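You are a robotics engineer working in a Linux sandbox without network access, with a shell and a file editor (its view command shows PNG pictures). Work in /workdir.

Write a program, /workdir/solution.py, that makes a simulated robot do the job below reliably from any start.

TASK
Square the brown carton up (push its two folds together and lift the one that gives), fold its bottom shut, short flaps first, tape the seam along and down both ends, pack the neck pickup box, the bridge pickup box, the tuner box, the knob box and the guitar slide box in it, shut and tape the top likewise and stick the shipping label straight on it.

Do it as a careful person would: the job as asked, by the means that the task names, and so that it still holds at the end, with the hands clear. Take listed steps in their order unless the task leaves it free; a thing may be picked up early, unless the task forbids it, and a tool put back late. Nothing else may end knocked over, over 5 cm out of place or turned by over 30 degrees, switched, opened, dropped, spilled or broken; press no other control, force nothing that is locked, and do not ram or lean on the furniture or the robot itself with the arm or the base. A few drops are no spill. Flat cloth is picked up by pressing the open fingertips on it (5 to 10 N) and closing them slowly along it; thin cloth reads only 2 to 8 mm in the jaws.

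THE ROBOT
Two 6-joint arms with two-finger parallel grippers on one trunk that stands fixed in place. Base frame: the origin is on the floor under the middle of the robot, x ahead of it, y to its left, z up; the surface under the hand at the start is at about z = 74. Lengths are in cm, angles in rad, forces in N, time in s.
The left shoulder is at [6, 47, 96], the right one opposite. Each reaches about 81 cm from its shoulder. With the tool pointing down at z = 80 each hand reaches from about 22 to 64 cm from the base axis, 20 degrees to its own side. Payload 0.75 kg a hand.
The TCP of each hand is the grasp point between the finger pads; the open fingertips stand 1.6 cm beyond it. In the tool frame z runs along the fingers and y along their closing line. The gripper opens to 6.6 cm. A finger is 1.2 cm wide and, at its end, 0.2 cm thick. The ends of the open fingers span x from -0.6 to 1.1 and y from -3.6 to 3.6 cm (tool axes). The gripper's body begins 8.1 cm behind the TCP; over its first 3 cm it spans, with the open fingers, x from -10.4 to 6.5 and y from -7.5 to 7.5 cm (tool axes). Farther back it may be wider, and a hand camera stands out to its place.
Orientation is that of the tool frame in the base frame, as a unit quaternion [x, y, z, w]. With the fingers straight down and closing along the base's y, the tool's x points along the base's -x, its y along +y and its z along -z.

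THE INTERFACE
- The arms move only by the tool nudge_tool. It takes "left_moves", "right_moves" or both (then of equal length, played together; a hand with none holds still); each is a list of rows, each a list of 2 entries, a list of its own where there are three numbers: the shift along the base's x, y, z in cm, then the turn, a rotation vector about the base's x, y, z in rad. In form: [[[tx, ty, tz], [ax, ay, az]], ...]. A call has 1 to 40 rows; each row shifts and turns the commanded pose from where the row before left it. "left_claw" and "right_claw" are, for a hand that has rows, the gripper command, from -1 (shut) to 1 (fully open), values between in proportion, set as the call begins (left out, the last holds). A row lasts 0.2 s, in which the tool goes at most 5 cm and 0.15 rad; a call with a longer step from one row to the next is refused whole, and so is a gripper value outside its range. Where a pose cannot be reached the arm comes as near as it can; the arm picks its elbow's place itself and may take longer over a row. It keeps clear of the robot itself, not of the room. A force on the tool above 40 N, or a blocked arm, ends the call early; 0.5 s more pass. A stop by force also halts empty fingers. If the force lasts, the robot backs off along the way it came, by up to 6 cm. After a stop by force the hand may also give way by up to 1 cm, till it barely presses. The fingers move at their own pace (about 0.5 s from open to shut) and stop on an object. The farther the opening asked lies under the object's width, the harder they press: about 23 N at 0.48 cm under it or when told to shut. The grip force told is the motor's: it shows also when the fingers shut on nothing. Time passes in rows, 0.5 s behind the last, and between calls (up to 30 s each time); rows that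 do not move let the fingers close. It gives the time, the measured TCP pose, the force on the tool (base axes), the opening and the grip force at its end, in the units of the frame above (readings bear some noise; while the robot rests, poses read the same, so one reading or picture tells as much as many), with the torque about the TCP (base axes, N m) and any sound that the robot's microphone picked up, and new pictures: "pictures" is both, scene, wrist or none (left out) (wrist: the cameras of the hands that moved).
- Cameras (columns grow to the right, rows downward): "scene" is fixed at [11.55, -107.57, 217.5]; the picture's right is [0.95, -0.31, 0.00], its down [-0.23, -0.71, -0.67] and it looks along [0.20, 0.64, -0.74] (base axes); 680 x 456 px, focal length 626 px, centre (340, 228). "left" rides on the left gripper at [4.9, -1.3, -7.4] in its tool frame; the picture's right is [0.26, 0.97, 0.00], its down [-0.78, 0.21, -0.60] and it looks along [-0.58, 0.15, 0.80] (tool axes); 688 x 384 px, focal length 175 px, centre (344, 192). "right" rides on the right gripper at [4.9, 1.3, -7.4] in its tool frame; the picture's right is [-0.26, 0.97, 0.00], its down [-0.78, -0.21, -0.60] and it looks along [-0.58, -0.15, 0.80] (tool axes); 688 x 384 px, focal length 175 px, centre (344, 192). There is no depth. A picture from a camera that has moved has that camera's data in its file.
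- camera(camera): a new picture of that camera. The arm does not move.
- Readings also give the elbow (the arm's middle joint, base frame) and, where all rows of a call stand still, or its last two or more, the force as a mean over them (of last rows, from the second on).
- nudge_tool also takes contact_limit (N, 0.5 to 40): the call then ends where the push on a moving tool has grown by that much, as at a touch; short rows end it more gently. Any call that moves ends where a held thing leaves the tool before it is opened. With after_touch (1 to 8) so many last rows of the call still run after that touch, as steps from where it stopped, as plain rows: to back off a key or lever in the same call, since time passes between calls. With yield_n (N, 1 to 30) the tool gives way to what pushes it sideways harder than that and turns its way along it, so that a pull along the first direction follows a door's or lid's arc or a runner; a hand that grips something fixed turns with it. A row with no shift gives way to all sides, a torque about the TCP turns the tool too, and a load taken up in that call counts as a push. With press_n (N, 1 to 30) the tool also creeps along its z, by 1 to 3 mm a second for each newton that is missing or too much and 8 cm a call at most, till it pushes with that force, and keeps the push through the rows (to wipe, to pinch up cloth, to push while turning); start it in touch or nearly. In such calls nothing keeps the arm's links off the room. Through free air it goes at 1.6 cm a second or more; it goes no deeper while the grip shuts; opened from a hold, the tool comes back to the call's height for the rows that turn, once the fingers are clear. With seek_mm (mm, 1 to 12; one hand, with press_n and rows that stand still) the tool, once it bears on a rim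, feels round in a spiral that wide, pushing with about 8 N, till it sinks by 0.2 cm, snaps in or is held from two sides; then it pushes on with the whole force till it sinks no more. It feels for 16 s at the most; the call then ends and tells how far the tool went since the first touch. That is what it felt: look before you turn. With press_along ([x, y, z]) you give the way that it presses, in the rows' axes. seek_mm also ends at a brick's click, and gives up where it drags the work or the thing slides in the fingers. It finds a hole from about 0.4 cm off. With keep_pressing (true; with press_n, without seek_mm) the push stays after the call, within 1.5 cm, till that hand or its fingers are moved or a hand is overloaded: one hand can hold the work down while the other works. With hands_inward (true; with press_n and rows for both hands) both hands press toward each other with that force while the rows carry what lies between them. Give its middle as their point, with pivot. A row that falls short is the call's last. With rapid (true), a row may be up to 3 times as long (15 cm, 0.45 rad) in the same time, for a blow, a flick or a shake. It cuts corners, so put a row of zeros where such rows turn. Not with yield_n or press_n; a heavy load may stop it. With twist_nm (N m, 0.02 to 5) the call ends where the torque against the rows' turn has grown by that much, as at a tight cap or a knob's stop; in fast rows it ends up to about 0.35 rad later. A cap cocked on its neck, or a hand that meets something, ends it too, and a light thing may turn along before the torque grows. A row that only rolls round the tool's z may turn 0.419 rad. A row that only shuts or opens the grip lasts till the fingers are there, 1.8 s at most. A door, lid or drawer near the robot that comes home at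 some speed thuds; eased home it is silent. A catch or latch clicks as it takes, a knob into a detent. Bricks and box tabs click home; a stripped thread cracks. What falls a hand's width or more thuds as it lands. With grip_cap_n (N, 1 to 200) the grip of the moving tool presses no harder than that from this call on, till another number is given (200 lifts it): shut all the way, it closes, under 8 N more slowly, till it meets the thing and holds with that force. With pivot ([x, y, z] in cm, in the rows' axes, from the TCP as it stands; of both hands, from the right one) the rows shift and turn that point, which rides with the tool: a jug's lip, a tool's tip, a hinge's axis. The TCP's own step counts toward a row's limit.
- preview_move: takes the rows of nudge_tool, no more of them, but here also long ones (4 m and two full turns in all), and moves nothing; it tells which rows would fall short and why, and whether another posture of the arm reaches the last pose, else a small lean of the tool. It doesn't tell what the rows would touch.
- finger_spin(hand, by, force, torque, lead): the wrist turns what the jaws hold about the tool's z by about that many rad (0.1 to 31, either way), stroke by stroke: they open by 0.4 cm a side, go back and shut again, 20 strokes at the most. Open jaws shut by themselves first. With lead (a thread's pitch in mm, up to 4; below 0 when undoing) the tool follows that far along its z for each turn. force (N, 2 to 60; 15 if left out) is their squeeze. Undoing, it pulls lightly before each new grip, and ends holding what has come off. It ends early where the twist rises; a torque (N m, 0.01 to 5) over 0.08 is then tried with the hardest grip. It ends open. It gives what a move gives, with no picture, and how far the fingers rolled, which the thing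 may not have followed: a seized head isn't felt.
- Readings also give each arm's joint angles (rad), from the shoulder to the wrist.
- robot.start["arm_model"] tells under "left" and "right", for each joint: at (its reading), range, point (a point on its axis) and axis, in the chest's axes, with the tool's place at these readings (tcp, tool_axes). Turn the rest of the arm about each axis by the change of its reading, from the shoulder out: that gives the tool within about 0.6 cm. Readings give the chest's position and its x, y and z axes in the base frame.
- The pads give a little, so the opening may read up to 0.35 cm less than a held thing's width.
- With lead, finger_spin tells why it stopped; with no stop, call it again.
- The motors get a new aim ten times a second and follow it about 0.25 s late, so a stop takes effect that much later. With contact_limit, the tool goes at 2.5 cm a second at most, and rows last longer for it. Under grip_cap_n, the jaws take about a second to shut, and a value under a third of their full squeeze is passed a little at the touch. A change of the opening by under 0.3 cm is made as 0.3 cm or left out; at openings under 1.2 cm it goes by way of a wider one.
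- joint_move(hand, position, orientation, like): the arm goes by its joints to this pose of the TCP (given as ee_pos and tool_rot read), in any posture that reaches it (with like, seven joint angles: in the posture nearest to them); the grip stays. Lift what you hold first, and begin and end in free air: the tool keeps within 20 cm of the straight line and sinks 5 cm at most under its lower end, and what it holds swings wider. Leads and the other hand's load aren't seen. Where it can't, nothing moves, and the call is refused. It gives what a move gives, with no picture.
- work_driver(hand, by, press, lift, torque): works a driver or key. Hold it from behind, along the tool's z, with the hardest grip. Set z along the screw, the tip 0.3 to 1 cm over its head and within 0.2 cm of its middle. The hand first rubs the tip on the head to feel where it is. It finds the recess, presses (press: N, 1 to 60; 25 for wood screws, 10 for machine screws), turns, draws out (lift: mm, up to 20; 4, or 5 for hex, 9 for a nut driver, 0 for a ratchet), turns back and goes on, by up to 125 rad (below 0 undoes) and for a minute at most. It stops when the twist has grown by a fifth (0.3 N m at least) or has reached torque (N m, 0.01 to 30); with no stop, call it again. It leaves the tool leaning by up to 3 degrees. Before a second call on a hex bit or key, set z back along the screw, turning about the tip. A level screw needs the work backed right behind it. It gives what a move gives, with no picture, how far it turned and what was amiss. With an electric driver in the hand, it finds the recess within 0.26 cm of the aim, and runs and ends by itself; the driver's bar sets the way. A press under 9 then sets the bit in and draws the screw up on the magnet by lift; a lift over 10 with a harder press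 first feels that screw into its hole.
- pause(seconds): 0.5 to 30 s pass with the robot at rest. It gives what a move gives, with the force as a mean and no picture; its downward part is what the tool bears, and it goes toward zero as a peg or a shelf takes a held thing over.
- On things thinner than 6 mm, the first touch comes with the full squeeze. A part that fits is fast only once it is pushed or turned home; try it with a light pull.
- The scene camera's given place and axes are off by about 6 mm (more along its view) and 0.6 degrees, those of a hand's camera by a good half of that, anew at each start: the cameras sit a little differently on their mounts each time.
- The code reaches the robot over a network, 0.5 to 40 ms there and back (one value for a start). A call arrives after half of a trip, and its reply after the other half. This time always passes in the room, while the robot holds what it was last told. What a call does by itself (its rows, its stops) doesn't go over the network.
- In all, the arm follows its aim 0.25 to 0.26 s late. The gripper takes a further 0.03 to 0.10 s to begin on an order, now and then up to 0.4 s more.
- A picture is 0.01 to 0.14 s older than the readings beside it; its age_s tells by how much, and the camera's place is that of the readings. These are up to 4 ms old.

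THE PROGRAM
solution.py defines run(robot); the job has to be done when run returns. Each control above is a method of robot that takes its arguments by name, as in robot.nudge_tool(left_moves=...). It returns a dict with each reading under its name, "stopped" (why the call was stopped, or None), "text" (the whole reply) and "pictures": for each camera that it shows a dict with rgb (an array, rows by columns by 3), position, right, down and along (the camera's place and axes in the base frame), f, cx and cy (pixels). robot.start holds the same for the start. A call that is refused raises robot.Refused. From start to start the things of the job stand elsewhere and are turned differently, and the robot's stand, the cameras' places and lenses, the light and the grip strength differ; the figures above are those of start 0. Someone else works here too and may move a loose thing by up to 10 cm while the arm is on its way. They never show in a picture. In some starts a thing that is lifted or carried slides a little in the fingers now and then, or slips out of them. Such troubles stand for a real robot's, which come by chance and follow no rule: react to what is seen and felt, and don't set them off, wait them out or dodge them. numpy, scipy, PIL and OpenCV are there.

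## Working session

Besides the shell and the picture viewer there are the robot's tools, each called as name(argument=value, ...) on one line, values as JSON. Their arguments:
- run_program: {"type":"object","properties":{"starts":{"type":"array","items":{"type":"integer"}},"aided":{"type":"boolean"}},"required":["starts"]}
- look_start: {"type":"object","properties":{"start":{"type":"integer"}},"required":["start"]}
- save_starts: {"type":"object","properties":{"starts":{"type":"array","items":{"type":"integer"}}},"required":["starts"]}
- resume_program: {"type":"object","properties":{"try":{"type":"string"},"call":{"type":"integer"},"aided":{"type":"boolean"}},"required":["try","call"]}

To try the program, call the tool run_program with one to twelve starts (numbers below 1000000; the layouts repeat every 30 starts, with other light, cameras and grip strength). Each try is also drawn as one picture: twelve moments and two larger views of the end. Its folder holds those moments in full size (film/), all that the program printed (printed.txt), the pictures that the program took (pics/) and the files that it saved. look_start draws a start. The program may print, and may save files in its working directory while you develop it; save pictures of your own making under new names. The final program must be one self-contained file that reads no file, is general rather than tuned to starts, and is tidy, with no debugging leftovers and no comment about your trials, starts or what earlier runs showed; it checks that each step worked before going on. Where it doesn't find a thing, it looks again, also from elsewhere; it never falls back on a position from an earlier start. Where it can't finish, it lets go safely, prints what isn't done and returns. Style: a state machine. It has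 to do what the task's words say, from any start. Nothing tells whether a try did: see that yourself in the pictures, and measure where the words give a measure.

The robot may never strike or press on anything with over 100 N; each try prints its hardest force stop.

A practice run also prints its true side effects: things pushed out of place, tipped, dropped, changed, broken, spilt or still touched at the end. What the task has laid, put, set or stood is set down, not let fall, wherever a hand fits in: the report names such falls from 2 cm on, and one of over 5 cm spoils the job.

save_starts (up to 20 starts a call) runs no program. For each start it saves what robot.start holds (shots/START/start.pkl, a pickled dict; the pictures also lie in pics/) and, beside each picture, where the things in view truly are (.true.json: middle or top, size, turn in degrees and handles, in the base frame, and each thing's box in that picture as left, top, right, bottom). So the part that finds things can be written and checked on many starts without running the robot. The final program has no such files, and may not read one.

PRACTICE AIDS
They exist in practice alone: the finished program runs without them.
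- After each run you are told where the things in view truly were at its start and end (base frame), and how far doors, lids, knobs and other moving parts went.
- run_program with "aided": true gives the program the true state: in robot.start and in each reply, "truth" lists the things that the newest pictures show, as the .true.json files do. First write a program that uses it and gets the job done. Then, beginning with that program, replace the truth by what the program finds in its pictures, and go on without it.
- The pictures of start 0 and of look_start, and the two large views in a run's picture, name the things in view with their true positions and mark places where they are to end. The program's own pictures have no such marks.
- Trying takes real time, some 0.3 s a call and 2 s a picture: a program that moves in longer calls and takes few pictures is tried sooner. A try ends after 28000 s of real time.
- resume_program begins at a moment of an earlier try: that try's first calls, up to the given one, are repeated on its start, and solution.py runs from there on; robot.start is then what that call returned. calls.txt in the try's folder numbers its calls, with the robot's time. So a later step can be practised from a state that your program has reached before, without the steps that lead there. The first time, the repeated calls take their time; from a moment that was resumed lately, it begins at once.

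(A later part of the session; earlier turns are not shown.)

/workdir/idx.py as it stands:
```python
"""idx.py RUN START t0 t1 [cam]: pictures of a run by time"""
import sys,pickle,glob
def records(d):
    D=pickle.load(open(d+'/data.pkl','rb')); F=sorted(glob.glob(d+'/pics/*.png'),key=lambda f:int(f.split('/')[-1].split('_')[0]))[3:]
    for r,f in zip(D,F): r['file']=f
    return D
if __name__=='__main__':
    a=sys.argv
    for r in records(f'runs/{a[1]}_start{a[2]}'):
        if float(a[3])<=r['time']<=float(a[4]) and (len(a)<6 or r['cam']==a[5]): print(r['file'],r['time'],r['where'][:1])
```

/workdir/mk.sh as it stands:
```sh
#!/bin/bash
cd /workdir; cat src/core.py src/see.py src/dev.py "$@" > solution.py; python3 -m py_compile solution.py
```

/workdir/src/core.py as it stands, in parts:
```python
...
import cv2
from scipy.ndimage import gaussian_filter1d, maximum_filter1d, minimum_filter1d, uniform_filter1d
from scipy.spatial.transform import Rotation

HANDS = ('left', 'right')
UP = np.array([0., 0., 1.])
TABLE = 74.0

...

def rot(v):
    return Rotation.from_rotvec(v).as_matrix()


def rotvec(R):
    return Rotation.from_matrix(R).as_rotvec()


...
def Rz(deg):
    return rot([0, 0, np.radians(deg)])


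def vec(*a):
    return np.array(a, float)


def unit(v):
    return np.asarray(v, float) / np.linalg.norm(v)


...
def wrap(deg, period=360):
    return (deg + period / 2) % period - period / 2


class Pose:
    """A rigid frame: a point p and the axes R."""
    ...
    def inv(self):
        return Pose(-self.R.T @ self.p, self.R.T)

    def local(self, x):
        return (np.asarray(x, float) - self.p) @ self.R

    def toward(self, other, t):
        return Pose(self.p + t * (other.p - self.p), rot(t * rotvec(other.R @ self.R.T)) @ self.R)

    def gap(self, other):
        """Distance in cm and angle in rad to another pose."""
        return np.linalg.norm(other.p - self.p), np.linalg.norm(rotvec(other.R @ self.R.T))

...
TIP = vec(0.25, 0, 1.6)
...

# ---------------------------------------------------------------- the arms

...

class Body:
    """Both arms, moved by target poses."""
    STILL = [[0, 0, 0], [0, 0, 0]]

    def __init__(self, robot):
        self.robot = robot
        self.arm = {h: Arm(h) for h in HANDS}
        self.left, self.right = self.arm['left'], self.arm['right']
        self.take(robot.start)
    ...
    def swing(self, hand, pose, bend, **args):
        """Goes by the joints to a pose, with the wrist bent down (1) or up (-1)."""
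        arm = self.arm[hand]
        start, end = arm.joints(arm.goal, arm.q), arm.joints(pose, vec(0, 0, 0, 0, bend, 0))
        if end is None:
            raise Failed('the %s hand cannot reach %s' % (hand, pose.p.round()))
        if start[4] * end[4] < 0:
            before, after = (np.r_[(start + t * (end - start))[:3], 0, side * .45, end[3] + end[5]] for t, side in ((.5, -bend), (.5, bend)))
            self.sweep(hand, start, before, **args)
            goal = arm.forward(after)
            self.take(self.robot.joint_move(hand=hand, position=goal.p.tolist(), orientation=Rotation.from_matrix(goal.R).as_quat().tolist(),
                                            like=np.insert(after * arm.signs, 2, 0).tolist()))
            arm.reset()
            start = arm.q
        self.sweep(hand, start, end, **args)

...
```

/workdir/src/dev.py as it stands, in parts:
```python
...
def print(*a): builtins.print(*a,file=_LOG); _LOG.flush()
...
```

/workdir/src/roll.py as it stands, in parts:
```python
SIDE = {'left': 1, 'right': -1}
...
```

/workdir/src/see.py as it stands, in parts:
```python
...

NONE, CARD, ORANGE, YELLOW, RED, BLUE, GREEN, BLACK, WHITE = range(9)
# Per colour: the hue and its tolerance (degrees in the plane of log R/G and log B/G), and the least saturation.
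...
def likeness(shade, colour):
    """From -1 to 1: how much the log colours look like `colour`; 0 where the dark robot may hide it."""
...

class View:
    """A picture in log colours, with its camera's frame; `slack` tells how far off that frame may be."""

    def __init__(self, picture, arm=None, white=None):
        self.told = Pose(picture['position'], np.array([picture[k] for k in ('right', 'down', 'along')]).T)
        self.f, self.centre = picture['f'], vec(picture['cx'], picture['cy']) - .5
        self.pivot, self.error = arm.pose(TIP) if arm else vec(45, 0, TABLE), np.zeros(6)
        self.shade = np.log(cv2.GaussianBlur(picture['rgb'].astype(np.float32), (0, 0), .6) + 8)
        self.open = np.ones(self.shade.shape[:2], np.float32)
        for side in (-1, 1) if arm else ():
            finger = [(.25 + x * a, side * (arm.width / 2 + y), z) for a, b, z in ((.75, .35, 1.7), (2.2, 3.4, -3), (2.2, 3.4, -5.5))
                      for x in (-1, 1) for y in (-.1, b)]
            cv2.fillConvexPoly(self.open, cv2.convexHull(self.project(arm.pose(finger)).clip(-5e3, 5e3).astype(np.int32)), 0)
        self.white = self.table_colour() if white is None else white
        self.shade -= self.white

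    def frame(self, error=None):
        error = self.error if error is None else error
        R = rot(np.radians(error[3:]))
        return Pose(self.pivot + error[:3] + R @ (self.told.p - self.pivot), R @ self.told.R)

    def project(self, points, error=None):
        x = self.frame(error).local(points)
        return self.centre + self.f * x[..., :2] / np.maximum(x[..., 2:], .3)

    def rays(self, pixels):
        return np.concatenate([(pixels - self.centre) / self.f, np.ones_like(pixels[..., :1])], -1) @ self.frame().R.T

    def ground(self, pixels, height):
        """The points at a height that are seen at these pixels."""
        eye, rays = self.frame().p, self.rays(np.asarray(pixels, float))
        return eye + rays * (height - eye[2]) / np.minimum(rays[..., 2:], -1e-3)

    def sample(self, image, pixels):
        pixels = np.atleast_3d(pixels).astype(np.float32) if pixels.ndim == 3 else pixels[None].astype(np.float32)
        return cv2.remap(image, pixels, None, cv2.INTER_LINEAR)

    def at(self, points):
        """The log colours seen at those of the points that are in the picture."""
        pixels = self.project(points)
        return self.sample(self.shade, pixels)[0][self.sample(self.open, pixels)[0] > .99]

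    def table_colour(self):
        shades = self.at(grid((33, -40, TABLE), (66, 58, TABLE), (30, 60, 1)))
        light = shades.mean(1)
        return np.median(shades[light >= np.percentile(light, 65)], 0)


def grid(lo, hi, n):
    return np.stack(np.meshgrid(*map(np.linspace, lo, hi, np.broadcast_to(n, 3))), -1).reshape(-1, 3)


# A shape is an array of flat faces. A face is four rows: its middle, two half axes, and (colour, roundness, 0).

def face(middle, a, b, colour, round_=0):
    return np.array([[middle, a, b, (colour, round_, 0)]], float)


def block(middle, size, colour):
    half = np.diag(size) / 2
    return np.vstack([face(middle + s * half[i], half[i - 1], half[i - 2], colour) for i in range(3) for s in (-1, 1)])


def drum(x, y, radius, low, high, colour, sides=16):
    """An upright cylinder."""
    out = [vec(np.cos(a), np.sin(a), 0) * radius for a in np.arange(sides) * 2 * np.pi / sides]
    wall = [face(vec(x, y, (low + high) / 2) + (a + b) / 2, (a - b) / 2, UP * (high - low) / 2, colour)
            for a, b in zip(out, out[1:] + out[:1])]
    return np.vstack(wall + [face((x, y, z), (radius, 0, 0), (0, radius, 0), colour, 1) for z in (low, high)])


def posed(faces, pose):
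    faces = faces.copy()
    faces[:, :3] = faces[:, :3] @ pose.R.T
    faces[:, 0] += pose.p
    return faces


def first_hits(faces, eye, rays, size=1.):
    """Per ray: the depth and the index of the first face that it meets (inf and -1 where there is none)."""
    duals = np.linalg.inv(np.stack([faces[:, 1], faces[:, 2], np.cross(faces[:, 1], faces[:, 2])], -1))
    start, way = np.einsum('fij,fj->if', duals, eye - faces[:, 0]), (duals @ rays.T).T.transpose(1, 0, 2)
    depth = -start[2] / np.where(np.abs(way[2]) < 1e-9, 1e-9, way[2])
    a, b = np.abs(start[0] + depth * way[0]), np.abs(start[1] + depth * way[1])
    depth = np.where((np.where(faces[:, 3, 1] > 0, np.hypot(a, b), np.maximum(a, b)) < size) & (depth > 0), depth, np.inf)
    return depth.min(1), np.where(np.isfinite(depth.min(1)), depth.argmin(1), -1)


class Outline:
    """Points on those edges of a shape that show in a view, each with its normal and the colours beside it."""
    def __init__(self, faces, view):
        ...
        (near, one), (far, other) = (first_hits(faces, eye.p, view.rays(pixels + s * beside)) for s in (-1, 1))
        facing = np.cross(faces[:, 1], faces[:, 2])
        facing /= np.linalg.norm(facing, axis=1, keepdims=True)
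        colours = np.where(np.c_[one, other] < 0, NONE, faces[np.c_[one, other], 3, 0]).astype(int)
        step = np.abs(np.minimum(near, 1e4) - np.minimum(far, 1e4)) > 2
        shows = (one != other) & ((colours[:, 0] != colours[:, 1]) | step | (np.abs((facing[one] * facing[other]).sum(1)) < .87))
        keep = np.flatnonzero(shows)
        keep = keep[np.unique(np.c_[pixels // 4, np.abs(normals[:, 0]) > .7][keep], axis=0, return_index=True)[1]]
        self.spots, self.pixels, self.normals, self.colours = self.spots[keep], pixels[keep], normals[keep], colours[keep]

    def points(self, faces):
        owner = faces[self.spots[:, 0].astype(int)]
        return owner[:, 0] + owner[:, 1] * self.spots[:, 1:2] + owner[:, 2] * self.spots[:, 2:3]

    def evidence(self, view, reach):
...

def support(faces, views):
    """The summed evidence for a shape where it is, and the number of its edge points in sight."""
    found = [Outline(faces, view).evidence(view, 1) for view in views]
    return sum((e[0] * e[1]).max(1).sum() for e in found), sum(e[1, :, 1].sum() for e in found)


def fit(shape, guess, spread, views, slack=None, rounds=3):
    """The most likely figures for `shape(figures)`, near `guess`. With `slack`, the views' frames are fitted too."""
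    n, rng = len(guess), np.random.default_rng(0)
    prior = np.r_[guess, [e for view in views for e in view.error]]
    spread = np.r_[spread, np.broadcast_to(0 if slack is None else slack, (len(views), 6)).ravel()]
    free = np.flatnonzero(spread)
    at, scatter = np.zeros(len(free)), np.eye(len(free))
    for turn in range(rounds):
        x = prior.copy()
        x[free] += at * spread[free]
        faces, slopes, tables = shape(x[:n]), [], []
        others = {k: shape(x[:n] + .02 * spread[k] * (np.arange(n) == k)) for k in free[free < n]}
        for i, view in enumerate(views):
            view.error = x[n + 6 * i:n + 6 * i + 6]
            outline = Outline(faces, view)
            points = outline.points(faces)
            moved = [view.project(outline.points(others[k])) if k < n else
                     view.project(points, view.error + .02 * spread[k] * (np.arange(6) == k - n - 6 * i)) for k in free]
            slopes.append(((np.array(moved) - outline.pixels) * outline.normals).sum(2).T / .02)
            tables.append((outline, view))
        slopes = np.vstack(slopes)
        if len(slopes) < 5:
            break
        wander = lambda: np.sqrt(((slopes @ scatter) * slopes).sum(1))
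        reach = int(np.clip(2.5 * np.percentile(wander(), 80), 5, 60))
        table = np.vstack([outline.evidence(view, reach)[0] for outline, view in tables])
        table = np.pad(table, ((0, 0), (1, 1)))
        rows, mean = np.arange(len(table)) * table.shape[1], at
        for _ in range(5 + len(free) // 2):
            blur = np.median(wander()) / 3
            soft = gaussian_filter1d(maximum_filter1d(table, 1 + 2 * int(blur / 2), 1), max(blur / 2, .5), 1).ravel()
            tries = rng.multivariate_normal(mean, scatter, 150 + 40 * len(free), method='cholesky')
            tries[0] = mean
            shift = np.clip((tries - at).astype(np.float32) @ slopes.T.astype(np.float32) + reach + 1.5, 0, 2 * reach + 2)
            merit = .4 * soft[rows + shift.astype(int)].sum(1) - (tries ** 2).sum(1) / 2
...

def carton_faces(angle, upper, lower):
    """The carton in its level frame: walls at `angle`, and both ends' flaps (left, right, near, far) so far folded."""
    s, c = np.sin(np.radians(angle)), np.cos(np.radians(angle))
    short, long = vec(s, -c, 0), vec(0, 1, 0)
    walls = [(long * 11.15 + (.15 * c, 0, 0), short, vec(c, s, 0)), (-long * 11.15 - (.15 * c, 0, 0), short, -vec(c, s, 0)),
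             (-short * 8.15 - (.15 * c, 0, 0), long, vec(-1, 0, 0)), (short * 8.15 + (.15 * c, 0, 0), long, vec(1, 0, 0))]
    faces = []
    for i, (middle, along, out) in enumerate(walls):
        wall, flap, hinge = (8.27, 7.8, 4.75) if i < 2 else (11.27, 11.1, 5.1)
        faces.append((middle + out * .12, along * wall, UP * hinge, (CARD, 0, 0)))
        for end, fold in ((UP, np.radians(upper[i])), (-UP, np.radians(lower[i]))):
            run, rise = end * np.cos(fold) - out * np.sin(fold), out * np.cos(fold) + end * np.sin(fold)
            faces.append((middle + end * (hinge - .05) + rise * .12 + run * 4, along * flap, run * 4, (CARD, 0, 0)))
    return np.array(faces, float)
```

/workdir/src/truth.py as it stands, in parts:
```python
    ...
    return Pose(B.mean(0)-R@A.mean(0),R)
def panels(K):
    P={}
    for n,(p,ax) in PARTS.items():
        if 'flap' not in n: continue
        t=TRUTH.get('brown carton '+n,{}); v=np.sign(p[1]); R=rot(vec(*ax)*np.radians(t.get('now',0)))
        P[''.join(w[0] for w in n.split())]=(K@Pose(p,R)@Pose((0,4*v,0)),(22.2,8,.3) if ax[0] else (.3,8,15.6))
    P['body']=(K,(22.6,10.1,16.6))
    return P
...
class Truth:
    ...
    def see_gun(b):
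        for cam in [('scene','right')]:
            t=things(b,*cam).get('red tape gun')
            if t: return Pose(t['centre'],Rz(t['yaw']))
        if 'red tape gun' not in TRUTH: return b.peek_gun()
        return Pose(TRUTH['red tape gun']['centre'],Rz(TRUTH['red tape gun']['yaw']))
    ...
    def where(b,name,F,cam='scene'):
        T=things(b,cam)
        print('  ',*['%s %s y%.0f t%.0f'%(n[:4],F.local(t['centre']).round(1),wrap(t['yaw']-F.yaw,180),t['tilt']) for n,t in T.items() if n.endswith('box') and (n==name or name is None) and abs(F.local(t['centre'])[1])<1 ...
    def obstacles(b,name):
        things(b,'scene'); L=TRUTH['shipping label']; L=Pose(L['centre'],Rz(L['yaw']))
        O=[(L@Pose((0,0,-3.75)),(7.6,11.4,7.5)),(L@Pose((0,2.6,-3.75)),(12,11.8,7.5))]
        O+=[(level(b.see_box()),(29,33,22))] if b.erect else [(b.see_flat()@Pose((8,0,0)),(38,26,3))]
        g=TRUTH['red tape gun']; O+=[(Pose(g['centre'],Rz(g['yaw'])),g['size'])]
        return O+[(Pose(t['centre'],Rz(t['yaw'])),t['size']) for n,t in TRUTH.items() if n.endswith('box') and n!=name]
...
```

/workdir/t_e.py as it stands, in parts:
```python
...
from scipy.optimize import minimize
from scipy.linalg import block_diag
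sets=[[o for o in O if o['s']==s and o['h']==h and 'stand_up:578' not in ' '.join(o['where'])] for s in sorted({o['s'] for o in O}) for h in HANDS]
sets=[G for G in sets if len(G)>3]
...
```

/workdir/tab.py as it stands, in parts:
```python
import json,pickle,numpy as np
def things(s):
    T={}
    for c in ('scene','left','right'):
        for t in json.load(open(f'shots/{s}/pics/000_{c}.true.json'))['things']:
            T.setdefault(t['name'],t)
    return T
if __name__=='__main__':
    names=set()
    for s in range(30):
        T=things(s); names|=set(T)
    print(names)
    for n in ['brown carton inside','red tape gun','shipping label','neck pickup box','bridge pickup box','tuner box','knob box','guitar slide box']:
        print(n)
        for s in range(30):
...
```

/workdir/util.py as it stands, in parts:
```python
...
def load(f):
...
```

```bash
cd /workdir && mkdir -p new && python3 - <<'EOF'
s=open('src/core.py').read()
s=s.replace('''def rot(v):
    return Rotation.from_rotvec(v).as_matrix()
''','''def rot(v):
    return cv2.Rodrigues(np.array(v, float))[0]
''')
a=s.index('# ---------------------------------------------------------------- the arms'); b=s.index('class Body:')
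s=s[:a]+'''def grid(lo, hi, n):
    return np.stack(np.meshgrid(*map(np.linspace, lo, hi, np.broadcast_to(n, 3))), -1).reshape(-1, 3)


def back_off(pose, by):
    return pose - pose.R[:, 2] * by


def amended(pose, error, pivot=None):
    """The pose shifted (cm) and turned (degrees) about a pivot, by default its fingertips."""
    pivot, R = pose(TIP) if pivot is None else pivot, rot(np.radians(error[3:]))
    return Pose(pivot + error[:3] + R @ (pose.p - pivot), R @ pose.R)


def kinship(a, b):
    """How alike the errors of an arm are in two sets of postures."""
    return np.exp(-((np.atleast_2d(a)[:, None] - b) ** 2).sum(2) / (2 * 1.2 ** 2))


# ---------------------------------------------------------------- the arms

class Failed(Exception):
    """A step did not work."""


class Arm:
    """Kinematics of one arm, with the errors of its readings and the play that friction leaves in its joints."""
    UPPER, FORE, HAND, BEND = 30.59, 30.0, 19.98, 0.1965
    LOW = vec(-3.054, -1.815, 0.035, -3.054, -1.83, -3.054)
    HIGH = vec(3.054, 1.2217, 3.106, 3.054, 2.199, 3.054)

    def __init__(self, name):
        self.name = name
        self.shoulder = vec(6, 47 * SIDE[name], 96)
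        self.signs = vec(-1, 1, 1, -1, 1, -1) if name == 'left' else np.ones(6)
        self.offsets, self.postures, self.drifts = np.zeros(6), np.zeros((0, 6)), np.zeros((0, 6))
        self.q = self.aim = self.sent = self.side = self.width = self.force = None

    def read(self, reply):
        told = np.delete(reply[self.name + '_joint angles'], 2) * self.signs
        pose = Pose(reply[self.name + '_ee_pos'], Rotation.from_quat(reply[self.name + '_tool_rot']).as_matrix())
        q = self.solve(pose, told)
        self.q = told if q is None else q
        self.width = reply[self.name + '_grip_width']
        self.force = np.array(reply[self.name + '_wrist_force'])

    @property
    def pose(self):
        return self.forward(self.q)

    @property
    def goal(self):
        return self.forward(self.aim)

    def elbow(self, q):
        a = q[1] + self.BEND
        return self.shoulder + self.UPPER * vec(np.sin(a) * np.cos(q[0]), np.sin(a) * np.sin(q[0]), np.cos(a))

    def nominal(self, q):
        """The tool's pose as the robot reads it at these joint angles."""
        fore = rot([0, 0, q[0]]) @ rot([0, q[1] + q[2], 0])
        R = fore @ rot([0, 0, q[3]]) @ rot([0, q[4], 0]) @ rot([0, 0, q[5]])
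        return Pose(self.elbow(q) + self.FORE * fore[:, 2] + self.HAND * R[:, 2], R)

    def solve(self, pose, near=None):
        """Joint angles that read as a pose (the wrist posture closest to `near`), or None."""
        w = pose.p - self.HAND * pose.R[:, 2] - self.shoulder
        c = (w @ w - self.UPPER ** 2 - self.FORE ** 2) / (2 * self.UPPER * self.FORE)
        if abs(c) > 1.1:
            return None
        yaw, e = np.arctan2(w[1], w[0]), np.arccos(np.clip(c, -1, .985))
        a = np.arctan2(np.hypot(w[0], w[1]), w[2]) - np.arctan2(self.FORE * np.sin(e), self.UPPER + self.FORE * np.cos(e))
        M = (rot([0, 0, yaw]) @ rot([0, a + e, 0])).T @ pose.R
        q = vec(yaw, a - self.BEND, e + self.BEND, np.arctan2(M[1, 2], M[0, 2]),
                np.arccos(np.clip(M[2, 2], -1, 1)), np.arctan2(M[2, 1], -M[2, 0]))
        if near is None:
            return q
        flipped = q * [1, 1, 1, 1, -1, 1] + [0, 0, 0, np.pi, 0, np.pi]
        both = [near + wrap(x - near, 2 * np.pi) for x in (q, flipped)]
        return min(both, key=lambda x: np.abs(x - near).sum())

    def drift(self, q):
        return kinship(q, self.postures)[0] @ self.drifts

    def forward(self, q):
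        """Where the tool truly is at these joint angles, as far as the cameras have shown."""
        return amended(self.nominal(q + self.offsets), self.drift(q))

    def joints(self, pose, near=None):
        """Joint angles that truly bring the tool to a pose, or None."""
        q = self.solve(pose, near)
        for _ in range(2):
            if q is not None:
                q = self.solve(amended(pose, -self.drift(q)), q)
        return None if q is None else q - self.offsets

    def jacobian(self, q):
        """Shift (cm) and turn (degrees) of the fingertips per degree of each joint."""
        here, there = self.nominal(q), [self.nominal(q + np.radians(.01) * e) for e in np.eye(6)]
        return 100 * np.array([np.r_[p(TIP) - here(TIP), np.degrees(rotvec(p.R @ here.R.T))] for p in there]).T

    def margin(self, pose, near=None):
        """How far (rad) the nearest joint is from its limit; negative out of reach."""
        q = self.solve(pose, near)
        if q is None:
            return -1.
        return min((q - self.LOW).min(), (self.HIGH - q).min(), q[2] - self.BEND - 0.25)

    def raised(self, pose, height):
        """The pose with its fingertips lifted to `height`, or as far as the arm reaches."""
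        lifts = np.linspace(max(0, height - pose(TIP)[2]), 0, 5)
        return next((pose + UP * z for z in lifts if self.margin(pose + UP * z) > 0), pose)

    def fingers(self):
        """The corners of either finger, in the tool frame."""
        return [[(.25 + x * a, side * (self.width / 2 + y), z) for a, b, z in ((.75, .35, 1.7), (2.2, 3.4, -3), (2.2, 3.4, -5.5))
                 for x in (-1, 1) for y in (-.1, b)] for side in (-1, 1)]

    def pieces(self):
        """The corners of the convex pieces that make up the arm."""
        pose, elbow, cube = self.pose, self.elbow(self.q), grid((-1, -1, -1), (1, 1, 1), 2)
        links = [(self.shoulder, elbow, 4.5), (elbow, pose(0, 0, -self.HAND), 3), (pose(0, 0, -self.HAND), pose(0, 0, -10), 3)]
        hand = self.fingers() + [grid((-3, -7.7, -11.5), (3, 7.7, -5.5), 2), grid((-11, -3, -14), (7.5, 3, -6.5), 2)]
        return [np.vstack([a + r * cube, b + r * cube]) for a, b, r in links] + [pose(points) for points in hand]

    def play(self, q):
        """Per joint: the sag under gravity and half the width of the friction band."""
        a = np.sin(q[1] + self.BEND)
        return vec(0, 22 * a - 6, 4, 0, 2, 0) * 1e-3, vec(3, 7 + 9.5 * abs(a), 7, 3, 3, 3) * 1e-3

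    def rows(self, poses):
        """Rows that lead the tool through `poses`, each joint led past its friction."""
        sag, band = self.play(self.q)
        q = anchor = self.aim
        side = np.clip((self.sent + sag - q) / band, -1, 1)
        last, rows = self.nominal(self.sent), []
        for pose in poses:
            q = self.joints(pose, q)
            if q is None or max((self.LOW - q).max(), (q - self.HIGH).max()) > .15:
                self.reset()
                raise Failed('the %s hand cannot reach %s' % (self.name, pose.p.round()))
            q = np.clip(q, self.LOW + .04, self.HIGH - .04)
            moved = np.abs(q - anchor) > 0.002
            side = np.where(moved, np.sign(q - anchor), side)
            anchor = np.where(moved, q, anchor)
            sag, band = self.play(q)
            self.sent = q - sag + side * band
            aim = self.nominal(self.sent)
            aim = last.toward(aim, 1 / max(1, *np.divide(last.gap(aim), (4.9, .148))))
            rows.append([(aim.p - last.p).tolist(), rotvec(aim.R @ last.R.T).tolist()])
            last = aim
        self.aim, self.side = q, side
        return rows

    def relearn(self, before):
        """After a free move: explain the pose reached by the friction band alone."""
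        sag, band = self.play(self.q)
        slid = (self.q - before) * self.side > 0.004
        inside = np.clip((self.sent + sag - self.q) / band, -0.8, 0.8)
        self.sent, self.aim = self.q - sag + band * np.where(slid, self.side, inside), self.q

    def bear(self, along, force):
        """After a press: the command lies beyond the friction band, in the pressing direction."""
        sag, band = self.play(self.q)
        torque = unit(along) @ self.jacobian(self.q)[:3] * np.degrees(.01) * force
        self.side = np.clip(torque / 0.5, -1, 1)
        self.sent, self.aim = self.q - sag + band * self.side, self.q

    def reset(self):
        self.sent, self.aim, self.side = self.q, self.q, np.zeros(6)


'''+s[b:]
s=s.replace("HANDS = ('left', 'right')\n","HANDS = ('left', 'right')\nSIDE = {'left': 1, 'right': -1}\n")
s=s.replace("start, end = arm.joints(arm.goal, arm.q), arm.joints(pose, vec(0, 0, 0, 0, bend, 0))","start, end = arm.aim, arm.joints(pose, vec(0, 0, 0, 0, bend, 0))").replace("goal = arm.forward(after)","goal = arm.nominal(after)")
open('new/core.py','w').write(s)

s=open('src/see.py').read()
a=s.index('class View:'); b=s.index('# A shape is an array')
s=s[:a]+'''class View:
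    """A picture in log colours, with its camera's frame; `error` is how far that frame lies from the told one."""

    def __init__(self, picture, camera, arms):
        self.camera, self.arm, self.error = camera, arms.get(camera), np.zeros(6)
        self.told = Pose(picture['position'], np.array([picture[k] for k in ('right', 'down', 'along')]).T)
        self.f, self.centre = picture['f'], vec(picture['cx'], picture['cy']) - .5
        self.shade = np.log(cv2.GaussianBlur(picture['rgb'].astype(np.float32), (0, 0), .6) + 8)
        self.open = np.ones(self.shade.shape[:2], np.float32)
        self.pivot, self.posture = vec(45, 0, TABLE), np.zeros(6)
        if self.arm:
            hand = self.arm.nominal(self.arm.q)
            self.pivot, self.posture = hand(TIP), self.arm.q
            for finger in self.arm.fingers():
                self.hide(hand(finger))

    def frame(self, error=None):
        return amended(self.told, self.error if error is None else error, self.pivot)

    def project(self, points, error=None):
        x = self.frame(error).local(points)
        return self.centre + self.f * x[..., :2] / np.maximum(x[..., 2:], .3)

    def hide(self, corners):
        """Leaves out of account what lies in line with a convex piece."""
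        corners = corners[self.frame().local(corners)[:, 2] > 0]
        if len(corners) > 2:
            cv2.fillConvexPoly(self.open, cv2.convexHull(self.project(corners).clip(-5e3, 5e3).astype(np.int32)), 0)

    def rays(self, pixels):
        return np.concatenate([(pixels - self.centre) / self.f, np.ones_like(pixels[..., :1])], -1) @ self.frame().R.T

    def sample(self, image, pixels):
        return cv2.remap(image, (pixels if pixels.ndim == 3 else pixels[None]).astype(np.float32), None, cv2.INTER_LINEAR)

    def at(self, points):
        """The log colours seen at those of the points that are in the picture."""
        pixels = self.project(points)
        return self.sample(self.shade, pixels)[0][self.sample(self.open, pixels)[0] > .99]

    def table_tint(self):
        shades = self.at(grid((33, -40, TABLE), (66, 58, TABLE), (30, 60, 1)))
        light = shades.mean(1)
        white = np.median(shades[light >= np.percentile(light, 65)], 0)
        return white - white.mean()

    def balance(self, tint):
        """Makes the table's white zero."""
        self.shade -= tint + np.percentile(self.shade[::6, ::6].mean(2), 93)


'''+s[b:]
a=s.index('def support('); b=s.index('def carton_faces')
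s=s[:a]+'''def support(faces, views):
    """The summed evidence for a shape where it is, and the number of its edge points in sight."""
    found = [Outline(faces, view).evidence(view, 1) for view in views]
    return sum((e[0] * e[1]).max(1).sum() for e in found), sum(e[1, :, 1].sum() for e in found)


class Fit:
    """The most likely figures of `shape(figures)` near a guess, fitted along with the errors of the views."""

    def __init__(self, shape, guess, spread, views, errors, rounds=3):
        self.shape, self.views, self.n = shape, views, len(guess)
        mean, self.slack = errors.predict(views)
        self.free = np.flatnonzero(spread)
        self.prior, self.spread = np.r_[guess, mean], np.asarray(spread, float)[self.free]
        self.scale = block_diag(np.diag(self.spread), np.linalg.cholesky(self.slack))
        self.z, self.rng = np.zeros(len(self.scale)), np.random.default_rng(0)
        self.information, self.pull = np.zeros((len(self.z),) * 2), np.zeros(len(self.z))
        for width in (1, .35, .15)[3 - rounds:] + (0, 0):
            slopes = self.linearise()
            if len(slopes) < 5:
                break
            if width:
                self.search(slopes @ self.scale, width)
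            else:
                self.refine(slopes)
        self.apply()
        evidence, self.count = support(shape(self.figures), views)
        self.quality = evidence / (self.count + 8)
        self.merit = .4 * (evidence - .3 * self.count) - self.z @ self.z / 2
        self.doubt = np.zeros(self.n)
        doubts = self.scale @ np.linalg.solve(self.scale.T @ self.information @ self.scale + np.eye(len(self.z)), self.scale.T)
        self.doubt[self.free] = np.sqrt(np.diag(doubts))[:len(self.free)]

    def apply(self):
        x = self.prior.copy()
        x[np.r_[self.free, self.n:len(x)].astype(int)] += self.scale @ self.z
        self.figures = x[:self.n]
        for view, error in zip(self.views, x[self.n:].reshape(-1, 6)):
            view.error = error

    def linearise(self):
        """Per edge point and unknown: the pixels by which the point moves along its normal."""
        self.apply()
        faces = self.shape(self.figures)
        others = [self.shape(self.figures + .01 * (np.arange(self.n) == k)) for k in self.free]
        self.outlines, by_figures, by_errors = [Outline(faces, view) for view in self.views], [], []
        for view, outline in zip(self.views, self.outlines):
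            points = outline.points(faces)
            moved = [view.project(outline.points(other)) for other in others]
            moved += [view.project(points, view.error + .01 * e) for e in np.eye(6)]
            slopes = ((np.array(moved) - outline.pixels) * outline.normals).sum(2).T / .01
            by_figures.append(slopes[:, :-6])
            by_errors.append(slopes[:, -6:])
        return np.hstack([np.vstack(by_figures), block_diag(*by_errors)])

    def evidence(self, reach):
        return np.hstack([outline.evidence(view, reach) for view, outline in zip(self.views, self.outlines)])

    def search(self, slopes, width):
        """Draws ever closer samples round the best ones, in the directions that show most."""
        strength, ways = np.linalg.eigh(slopes.T @ slopes)
        ways = ways[:, -max(1, min(14, (strength * width ** 2 > 40).sum())):]
        slopes, n = (slopes @ ways).astype(np.float32), ways.shape[1]
        at, mean, scatter = self.z @ ways, np.zeros(n), np.eye(n) * width ** 2
        reach = int(np.clip(2.5 * width * np.percentile(np.linalg.norm(slopes, axis=1), 80), 5, 70))
        table = np.pad(self.evidence(reach)[0], ((0, 0), (1, 1)))
        starts = np.arange(len(table)) * table.shape[1]
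        for _ in range(5 + n // 2):
            blur = np.median(np.sqrt(((slopes @ scatter) * slopes).sum(1))) / 3
            soft = gaussian_filter1d(maximum_filter1d(table, 1 + 2 * int(blur / 2), 1), max(blur / 2, .5), 1).ravel()
            tries = self.rng.multivariate_normal(mean, scatter, 150 + 40 * n, method='cholesky')
            shifts = np.clip(tries.astype(np.float32) @ slopes.T + reach + 1.5, 0, 2 * reach + 2)
            merit = .4 * soft[starts + shifts.astype(int)].sum(1) - ((at + tries) ** 2).sum(1) / 2
            best = tries[np.argsort(-merit)[:len(tries) // 9]]
            scatter = .3 * scatter + .7 * (best - mean).T @ (best - mean) / len(best) + 1e-8 * np.eye(n)
            mean = best.mean(0)
        self.z = self.z + ways @ mean

    def refine(self, slopes):
        """A step of least squares towards the nearest edges in the pictures."""
        score, clear = self.evidence(5)
        rows, k = np.arange(len(score)), (score * (1 - np.linspace(-1, 1, 11) ** 2 / 2))[:, 1:-1].argmax(1) + 1
        a, peak, b = (score[rows, k + i] for i in (-1, 0, 1))
        shift = k - 5 + np.clip((a - b) / 2 / np.minimum(a - 2 * peak + b, -1e-3), -.5, .5)
        noise = np.concatenate([outline.noise for outline in self.outlines])
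        share = np.concatenate([outline.share for outline in self.outlines])
        trust, scaled, step = np.clip((peak - .3) / .4, 0, 1) * clear[rows, k] * share / noise ** 2, slopes @ self.scale, 0 * self.z
        for _ in range(3):
            weight = trust / (1 + ((shift - scaled @ step) / (1.5 * noise)) ** 2)
            step = np.linalg.solve(scaled.T * weight @ scaled + np.eye(len(step)), scaled.T * weight @ shift - self.z)
        self.information, self.pull = slopes.T * weight @ slopes, slopes.T * weight @ (shift + scaled @ self.z)
        self.z = self.z + step

    def lesson(self):
        """What the fit tells of the views' errors alone: the information and its pull from their prior."""
        n = len(self.free)
        own = self.information[:n, :n] + np.diag(self.spread ** -2)
        carry = self.information[n:, :n] @ np.linalg.inv(own)
        return self.information[n:, n:] - carry @ self.information[:n, n:], self.pull[n:] - carry @ self.pull[:n]


class Errors:
    """What the sightings have shown of the errors of arms and cameras: a Gaussian process over the postures."""
    JOINTS, DRIFT = vec(.75, .3, .3, 1.8, 1.1, 1.9), vec(.4, .35, .3, .6, .6, .6)
    MOUNT = {'scene': vec(.45, .45, .8, .45, .45, .45), 'left': vec(.2, .2, .3, .3, .3, .3), 'right': vec(.2, .2, .3, .3, .3, .3)}
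    NOISE = vec(.08, .08, .08, .15, .15, .15)

    def __init__(self, arms):
        self.arms, self.weights, self.known = arms, np.zeros(0), np.zeros((0, 0))
        self.sites = np.zeros(0, int), np.zeros((0, 6)), np.zeros((0, 36))

    def site(self, view):
        """The view's camera and posture, and how its error follows from the fixed errors of joints and mount."""
        k, R, lever = CAMERAS.index(view.camera), view.told.R, view.pivot - view.told.p
        basis = np.zeros((6, 3, 12))
        basis[:, k, 6:] = np.block([[R, np.cross(np.radians(R.T), lever).T], [0 * R, R]]) * self.MOUNT[view.camera]
        if view.arm:
            basis[:, k, :6] = view.arm.jacobian(view.posture) * self.JOINTS
        return np.array([k]), view.posture[None], basis.reshape(6, 36)

    def kernel(self, a, b):
        alike = (a[0][:, None] == b[0]) * (b[0] < 2) * kinship(a[1], b[1])
        return a[2] @ b[2].T + np.kron(alike, np.diag(self.DRIFT ** 2))

    def predict(self, views):
        """The mean and the covariance of the views' errors."""
        sites = [np.concatenate(part) for part in zip(*[view.site for view in views])]
        link = self.kernel(self.sites, sites)
        noise = np.concatenate([self.NOISE * view.unrest for view in views])
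        return link.T @ self.weights, self.kernel(sites, sites) - link.T @ self.known @ link + np.diag(noise ** 2)

    def learn(self, views, information, pull):
        sites = [np.concatenate(part) for part in zip(*[view.site for view in views])]
        n, damping = len(pull), np.linalg.inv(np.eye(len(pull)) + information @ self.predict(views)[1])
        gain = np.vstack([-self.known @ self.kernel(self.sites, sites), np.eye(n)])
        self.weights = np.pad(self.weights, (0, n)) + gain @ damping @ pull
        self.known = np.pad(self.known, (0, n)) + gain @ (damping @ information) @ gain.T
        self.sites = cameras, postures, basis = [np.concatenate(part) for part in zip(self.sites, sites)]
        for k, arm in enumerate(self.arms.values()):
            arm.offsets = np.radians(self.JOINTS * (basis.T @ self.weights)[12 * k:12 * k + 6])
            arm.postures, arm.drifts = postures[cameras == k], self.weights.reshape(-1, 6)[cameras == k] * self.DRIFT ** 2


def likely_places(views, colour, size, height, area, yaws, count=3):
    """The best few (x, y, yaw) for a level rectangle of a colour, by laying it over a map of the area."""
    cell, rim = .5, 2
    cells = np.stack(np.meshgrid(*[np.arange(lo, hi, cell) for lo, hi in zip(*area)], [height], indexing='ij'), -1)[:, :, 0]
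    like = sight = 0
    for view in views:
        pixels = view.project(cells)
        seen = view.sample(view.open, pixels) * (view.frame().local(cells)[..., 2] > 1)
        like, sight = like + seen * likeness(view.sample(view.shade, pixels), colour), sight + seen
    like = (like / np.maximum(sight, 1)).astype(np.float32)
    n = int((np.hypot(*size) / 2 + rim) / cell) + 1
    offsets, scores = np.stack(np.mgrid[-n:n + 1, -n:n + 1], -1) * cell, []
    for yaw in yaws:
        out = (np.abs(offsets @ Rz(yaw)[:2, :2]) - np.divide(size, 2)).max(2)
        inside, ring = out < 0, (out > .5) & (out < rim)
        scores.append(cv2.filter2D(like, -1, inside / inside.sum() - .7 * ring / ring.sum(), borderType=cv2.BORDER_CONSTANT))
    best, turns, places = np.max(scores, 0), np.argmax(scores, 0), []
    while len(places) < count and best.max() > .15:
        at = np.unravel_index(best.argmax(), best.shape)
        places.append(np.r_[cells[at][:2], yaws[turns[at]]])
        best[np.linalg.norm(cells - cells[at], axis=2) < 4] = -1
    return places


'''+s[b:]
s=s.replace('''        self.spots, self.pixels, self.normals, self.colours = self.spots[keep], pixels[keep], normals[keep], colours[keep]
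''','''        self.spots, self.pixels, self.normals, self.colours = self.spots[keep], pixels[keep], normals[keep], colours[keep]
        self.noise = np.hypot(.6, .1 * view.f / depth[keep])
        edges = np.c_[self.spots[:, 0], np.round(self.spots[:, 3:]), np.trunc(self.spots[:, 1:3])]
        _, edge, points_on = np.unique(edges, axis=0, return_inverse=True, return_counts=True)
        self.share = np.minimum(.5, 3 / points_on[edge.ravel()])
''')
s=s.replace("NONE, CARD,","CAMERAS = HANDS + ('scene',)\nNONE, CARD,")
open('new/see.py','w').write(s)
s=open('new/core.py').read().replace("from scipy.ndimage","from scipy.linalg import block_diag\nfrom scipy.ndimage"); open('new/core.py','w').write(s)
EOF
cat > new/things.py <<'EOF'


# ---------------------------------------------------------------- the things

LONG, WIDE, DEEP, FLAP = 22.6, 16.6, 10.1, 8.0
ON_SKIRT, ON_BOTTOM = DEEP / 2 + FLAP + .05, DEEP / 2 + .2
ITEMS = {'neck pickup box': (BLUE, (8.5, 5, 3.6)), 'bridge pickup box': (RED, (8.5, 5, 3.6)), 'tuner box': (GREEN, (9, 5.2, 3.4)),
         'knob box': (YELLOW, (5.5, 5, 2.6)), 'guitar slide box': (BLACK, (7.2, 3, 3))}
GUN = np.vstack([block((-9.2, -1.76, 0), (12.3, 2.4, 3), RED), drum(2.7, .75, 5.5, -2.4, 2.4, ORANGE),
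                 face((2.7, .75, 2.6), (3.8, 0, 0), (0, 3.8, 0), RED, 1), drum(14.1, -5, 1.25, -2.4, 2.4, ORANGE, 8)])
FEEDER = np.vstack([block((0, 2.6, -3.8), (12, 11.8, 7.4), BLACK), face((0, 0, 0), (3.8, 0, 0), (0, 5.7, 0), WHITE)])
TABLE_TOP = (18, -85), (76, 72)


def lying(faces, height):
    """The shape of a thing that lies level, by its (x, y, yaw)."""
    return lambda f: posed(faces, Pose((f[0], f[1], TABLE + height), Rz(f[2])))


def tube_faces(f):
    """The lying carton, by the (x, y, yaw) of its lowest wall and the angle of its walls."""
    s, c = np.sin(np.radians(f[3])), np.cos(np.radians(f[3]))
    middle = Pose((8.15 * c, 0, 8.15 * s + .15 * c + .15), [[0, -1, 0], [0, 0, -1], [1, 0, 0]])
    return posed(carton_faces(f[3], (0,) * 4, (0,) * 4), Pose((f[0], f[1], TABLE), Rz(f[2])) @ middle)
EOF
cat > new/eyes.py <<'EOF'


class Eyes(Body):
    """The robot with its cameras."""

    def __init__(self, robot):
        super().__init__(robot)
        self.errors, self.tints = Errors(self.arm), {}

    def look(self, *cameras, loaded=()):
        """New views, with the arms left out of them. A `loaded` hand bears on something, which bends its arm."""
        views = []
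        for camera in cameras or CAMERAS:
            view = View(self.robot.camera(camera=camera)['pictures'][camera], camera, self.arm)
            view.site, view.unrest = self.errors.site(view), 3.5 if camera in loaded else 1
            view.error = self.errors.predict([view])[0]
            for arm in self.arm.values():
                for piece in arm.pieces() if arm is not view.arm else ():
                    view.hide(piece)
            if camera not in self.tints:
                self.tints[camera] = view.table_tint()
            view.balance(self.tints[camera])
            views.append(view)
        return views

    def best_fit(self, shape, guesses, spread, views):
        return max((Fit(shape, guess, spread, views, self.errors) for guess in guesses), key=lambda fit: fit.merit, default=None)

    def learn(self, fit):
        self.errors.learn(fit.views, *fit.lesson())
EOF
cat > vt.py <<'EOF'
"""dev: offline perception bench"""
import os
os.environ['OPENBLAS_NUM_THREADS']='1'
import pickle,time,sys
from PIL import Image
from idx import records
from tab import things as true_things
for f in ('core','see','things','eyes'): exec(compile(open(f'/workdir/new/{f}.py').read(),f,'exec'))
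cv2.setNumThreads(1)
np.set_printoptions(precision=2,suppress=True,linewidth=170,legacy='1.25')
_t=open('/workdir/old/src_v1/truth.py').read(); exec(_t[_t.index('PARTS='):_t.index('def panels')])
_t=open('/workdir/old/vt.py').read(); exec(_t[_t.index('def true_carton'):])
class Shot:
    def __init__(s,n): s.start=pickle.load(open(f'/workdir/shots/{n}/start.pkl','rb')); s.pics=dict(s.start['pictures'])
    def camera(s,camera): return dict(pictures=s.pics)
def eyes(n):
    b=Eyes(Shot(n)); V=b.look()
    for v in V: v.rgb=b.robot.pics[v.camera]['rgb']
    return b,V
def view_of(b,r,**k):
    w=' '.join(r['where'])
    for h,(p,R,width) in r['hands'].items():
        b.arm[h].q=b.arm[h].solve(Pose(p,R),vec(0,0,0,0,-1 if h=='left' and any(k in w for k in ('shift','flip','stick','peel')) else 1,0)); b.arm[h].width=width
    c=r['cam']; b.robot.pics[c]=dict(r['pic'],rgb=np.array(Image.open(r['file']).convert('RGB')))
    v=b.look(c,**k)[0]; v.rgb=b.robot.pics[c]['rgb']; v.name=r['file'].split('/')[-1]; return v
EOF
cat > t_f.py <<'EOF'
exec(open('vt.py').read())
ims=[]
for s in map(int,sys.argv[1:]) if len(sys.argv)>1 else range(30):
    t0=time.time(); b,V=eyes(s); T=true_things(s); out=[]; shapes=[]
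    G=likely_places(V,CARD,(38,26),74.6,((15,-25),(85,50)),np.arange(-130,-49,5),1)
    f=b.best_fit(tube_faces,[np.r_[g[:2]-8*Rz(g[2])[:2,0],g[2],2] for g in G],(2,2,4,0),V); b.learn(f); shapes.append(tube_faces(f.figures))
    i=T.get('brown carton inside'); P=vec(*i['top'])+Rz(i['yaw'])@vec(0,4.5,0); d0=f.figures[:2]-P[:2]
    out.append('flat q%.2f/%d %s %.1f'%(f.quality,f.count,d0.round(1),f.figures[2]-i['yaw']))
    def rep(n,f,per,shape):
        t=T.get(n)
        if f: shapes.append(shape(f.figures))
        out.append(n[:4]+(' none' if not f else ' q%.2f/%d'%(f.quality,f.count)+(' %.1f %.0f'%(np.linalg.norm(f.figures[:2]-t['centre'][:2]-d0),wrap(f.figures[2]-t['yaw'],per)) if t else ' ?')))
    for n,(c,size) in ITEMS.items():
        shape=lying(block((0,0,0),size,c),size[2]/2)
        rep(n,b.best_fit(shape,likely_places(V,c,size[:2],74+size[2]*.8,TABLE_TOP,np.arange(0,180,15)),(1.2,1.2,25),V),180,shape)
    shape=lying(FEEDER,7.5); G=likely_places(V,BLACK,(12,12),80,((35,20),(76,66)),np.arange(-135,-45,15))
    rep('shipping label',b.best_fit(shape,[np.r_[g[:2]-2.6*Rz(g[2])[:2,1],g[2]] for g in G],(1.5,1.5,15),V),360,shape)
    shape=lying(GUN,2.9); G=likely_places(V,RED,(12,2.6),78,((18,-85),(76,5)),np.arange(-90,90,10))
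    rep('red tape gun',b.best_fit(shape,[np.r_[g[:2]+(Rz(g[2])@vec(9.2,1.76,0))[:2],g[2]] for g in G],(1.5,1.5,8),V),360,shape)
    print(s,'%.1fs'%(time.time()-t0),' | '.join(out))
    for v in V[::2]:
        v.error=b.errors.predict([v])[0]; ims.append(draw(v,np.vstack(shapes)))
sheet(ims[:8],2)
EOF
python3 t_f.py
```

```text
0 1.4s flat q0.84/289 [-0.2 -0.6] -0.5 | neck q0.53/89 0.5 -1 | brid q0.67/81 0.9 -0 | tune q0.72/49 0.4 -0 | knob q0.50/28 0.7 2 | guit q0.47/49 70.9 -50 | ship q0.74/161 0.2 0 | red  q0.69/273 0.9 -1
1 1.4s flat q0.90/215 [-0.7 -0.8] -0.4 | neck q0.64/76 0.8 -1 | brid q0.75/68 0.7 -2 | tune q0.72/55 0.9 0 | knob q0.68/52 0.2 89 | guit q0.40/38 66.8 -82 | ship q0.34/113 10.1 -1 | red  q0.67/173 ?
2 1.4s flat q0.90/212 [-0.6 -0.4] -0.6 | neck q0.76/119 0.6 -1 | brid q0.73/75 0.8 -1 | tune q0.77/86 0.8 -0 | knob q0.64/43 0.9 1 | guit q0.44/27 87.4 16 | ship q0.85/101 1.4 -2 | red  q0.61/174 ?
3 1.4s flat q0.84/261 [-0.9 -0.9] -0.9 | neck q0.73/86 0.4 -1 | brid q0.68/40 0.4 -0 | tune q0.71/83 1.0 -0 | knob q0.77/58 0.8 -0 | guit q0.50/38 79.9 -54 | ship q0.80/123 0.7 -1 | red  q0.69/251 ?
4 1.4s flat q0.92/235 [-0.9  1. ] -0.2 | neck q0.59/103 0.7 -1 | brid q0.74/45 0.2 -2 | tune q0.62/89 0.7 -0 | knob q0.72/58 0.5 86 | guit q0.34/51 79.9 -76 | ship q0.55/156 2.5 -91 | red  q0.69/163 ?
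5 1.5s flat q0.77/230 [0.1 1.6] 0.5 | neck q0.59/95 0.4 -1 | brid q0.78/42 0.5 -1 | tune q0.79/122 0.2 1 | knob q0.76/51 0.8 1 | guit q0.30/36 74.9 -42 | ship q0.00/31 22.9 -3 | red  q0.67/302 1.0 -0Traceback (most recent call last):
  File "/workdir/t_f.py", line 7, in <module>
    i=T.get('brown carton inside'); P=vec(*i['top'])+Rz(i['yaw'])@vec(0,4.5,0); d0=f.figures[:2]-P[:2]
                                           ~^^^^^^^
TypeError: 'NoneType' object is not subscriptable
```

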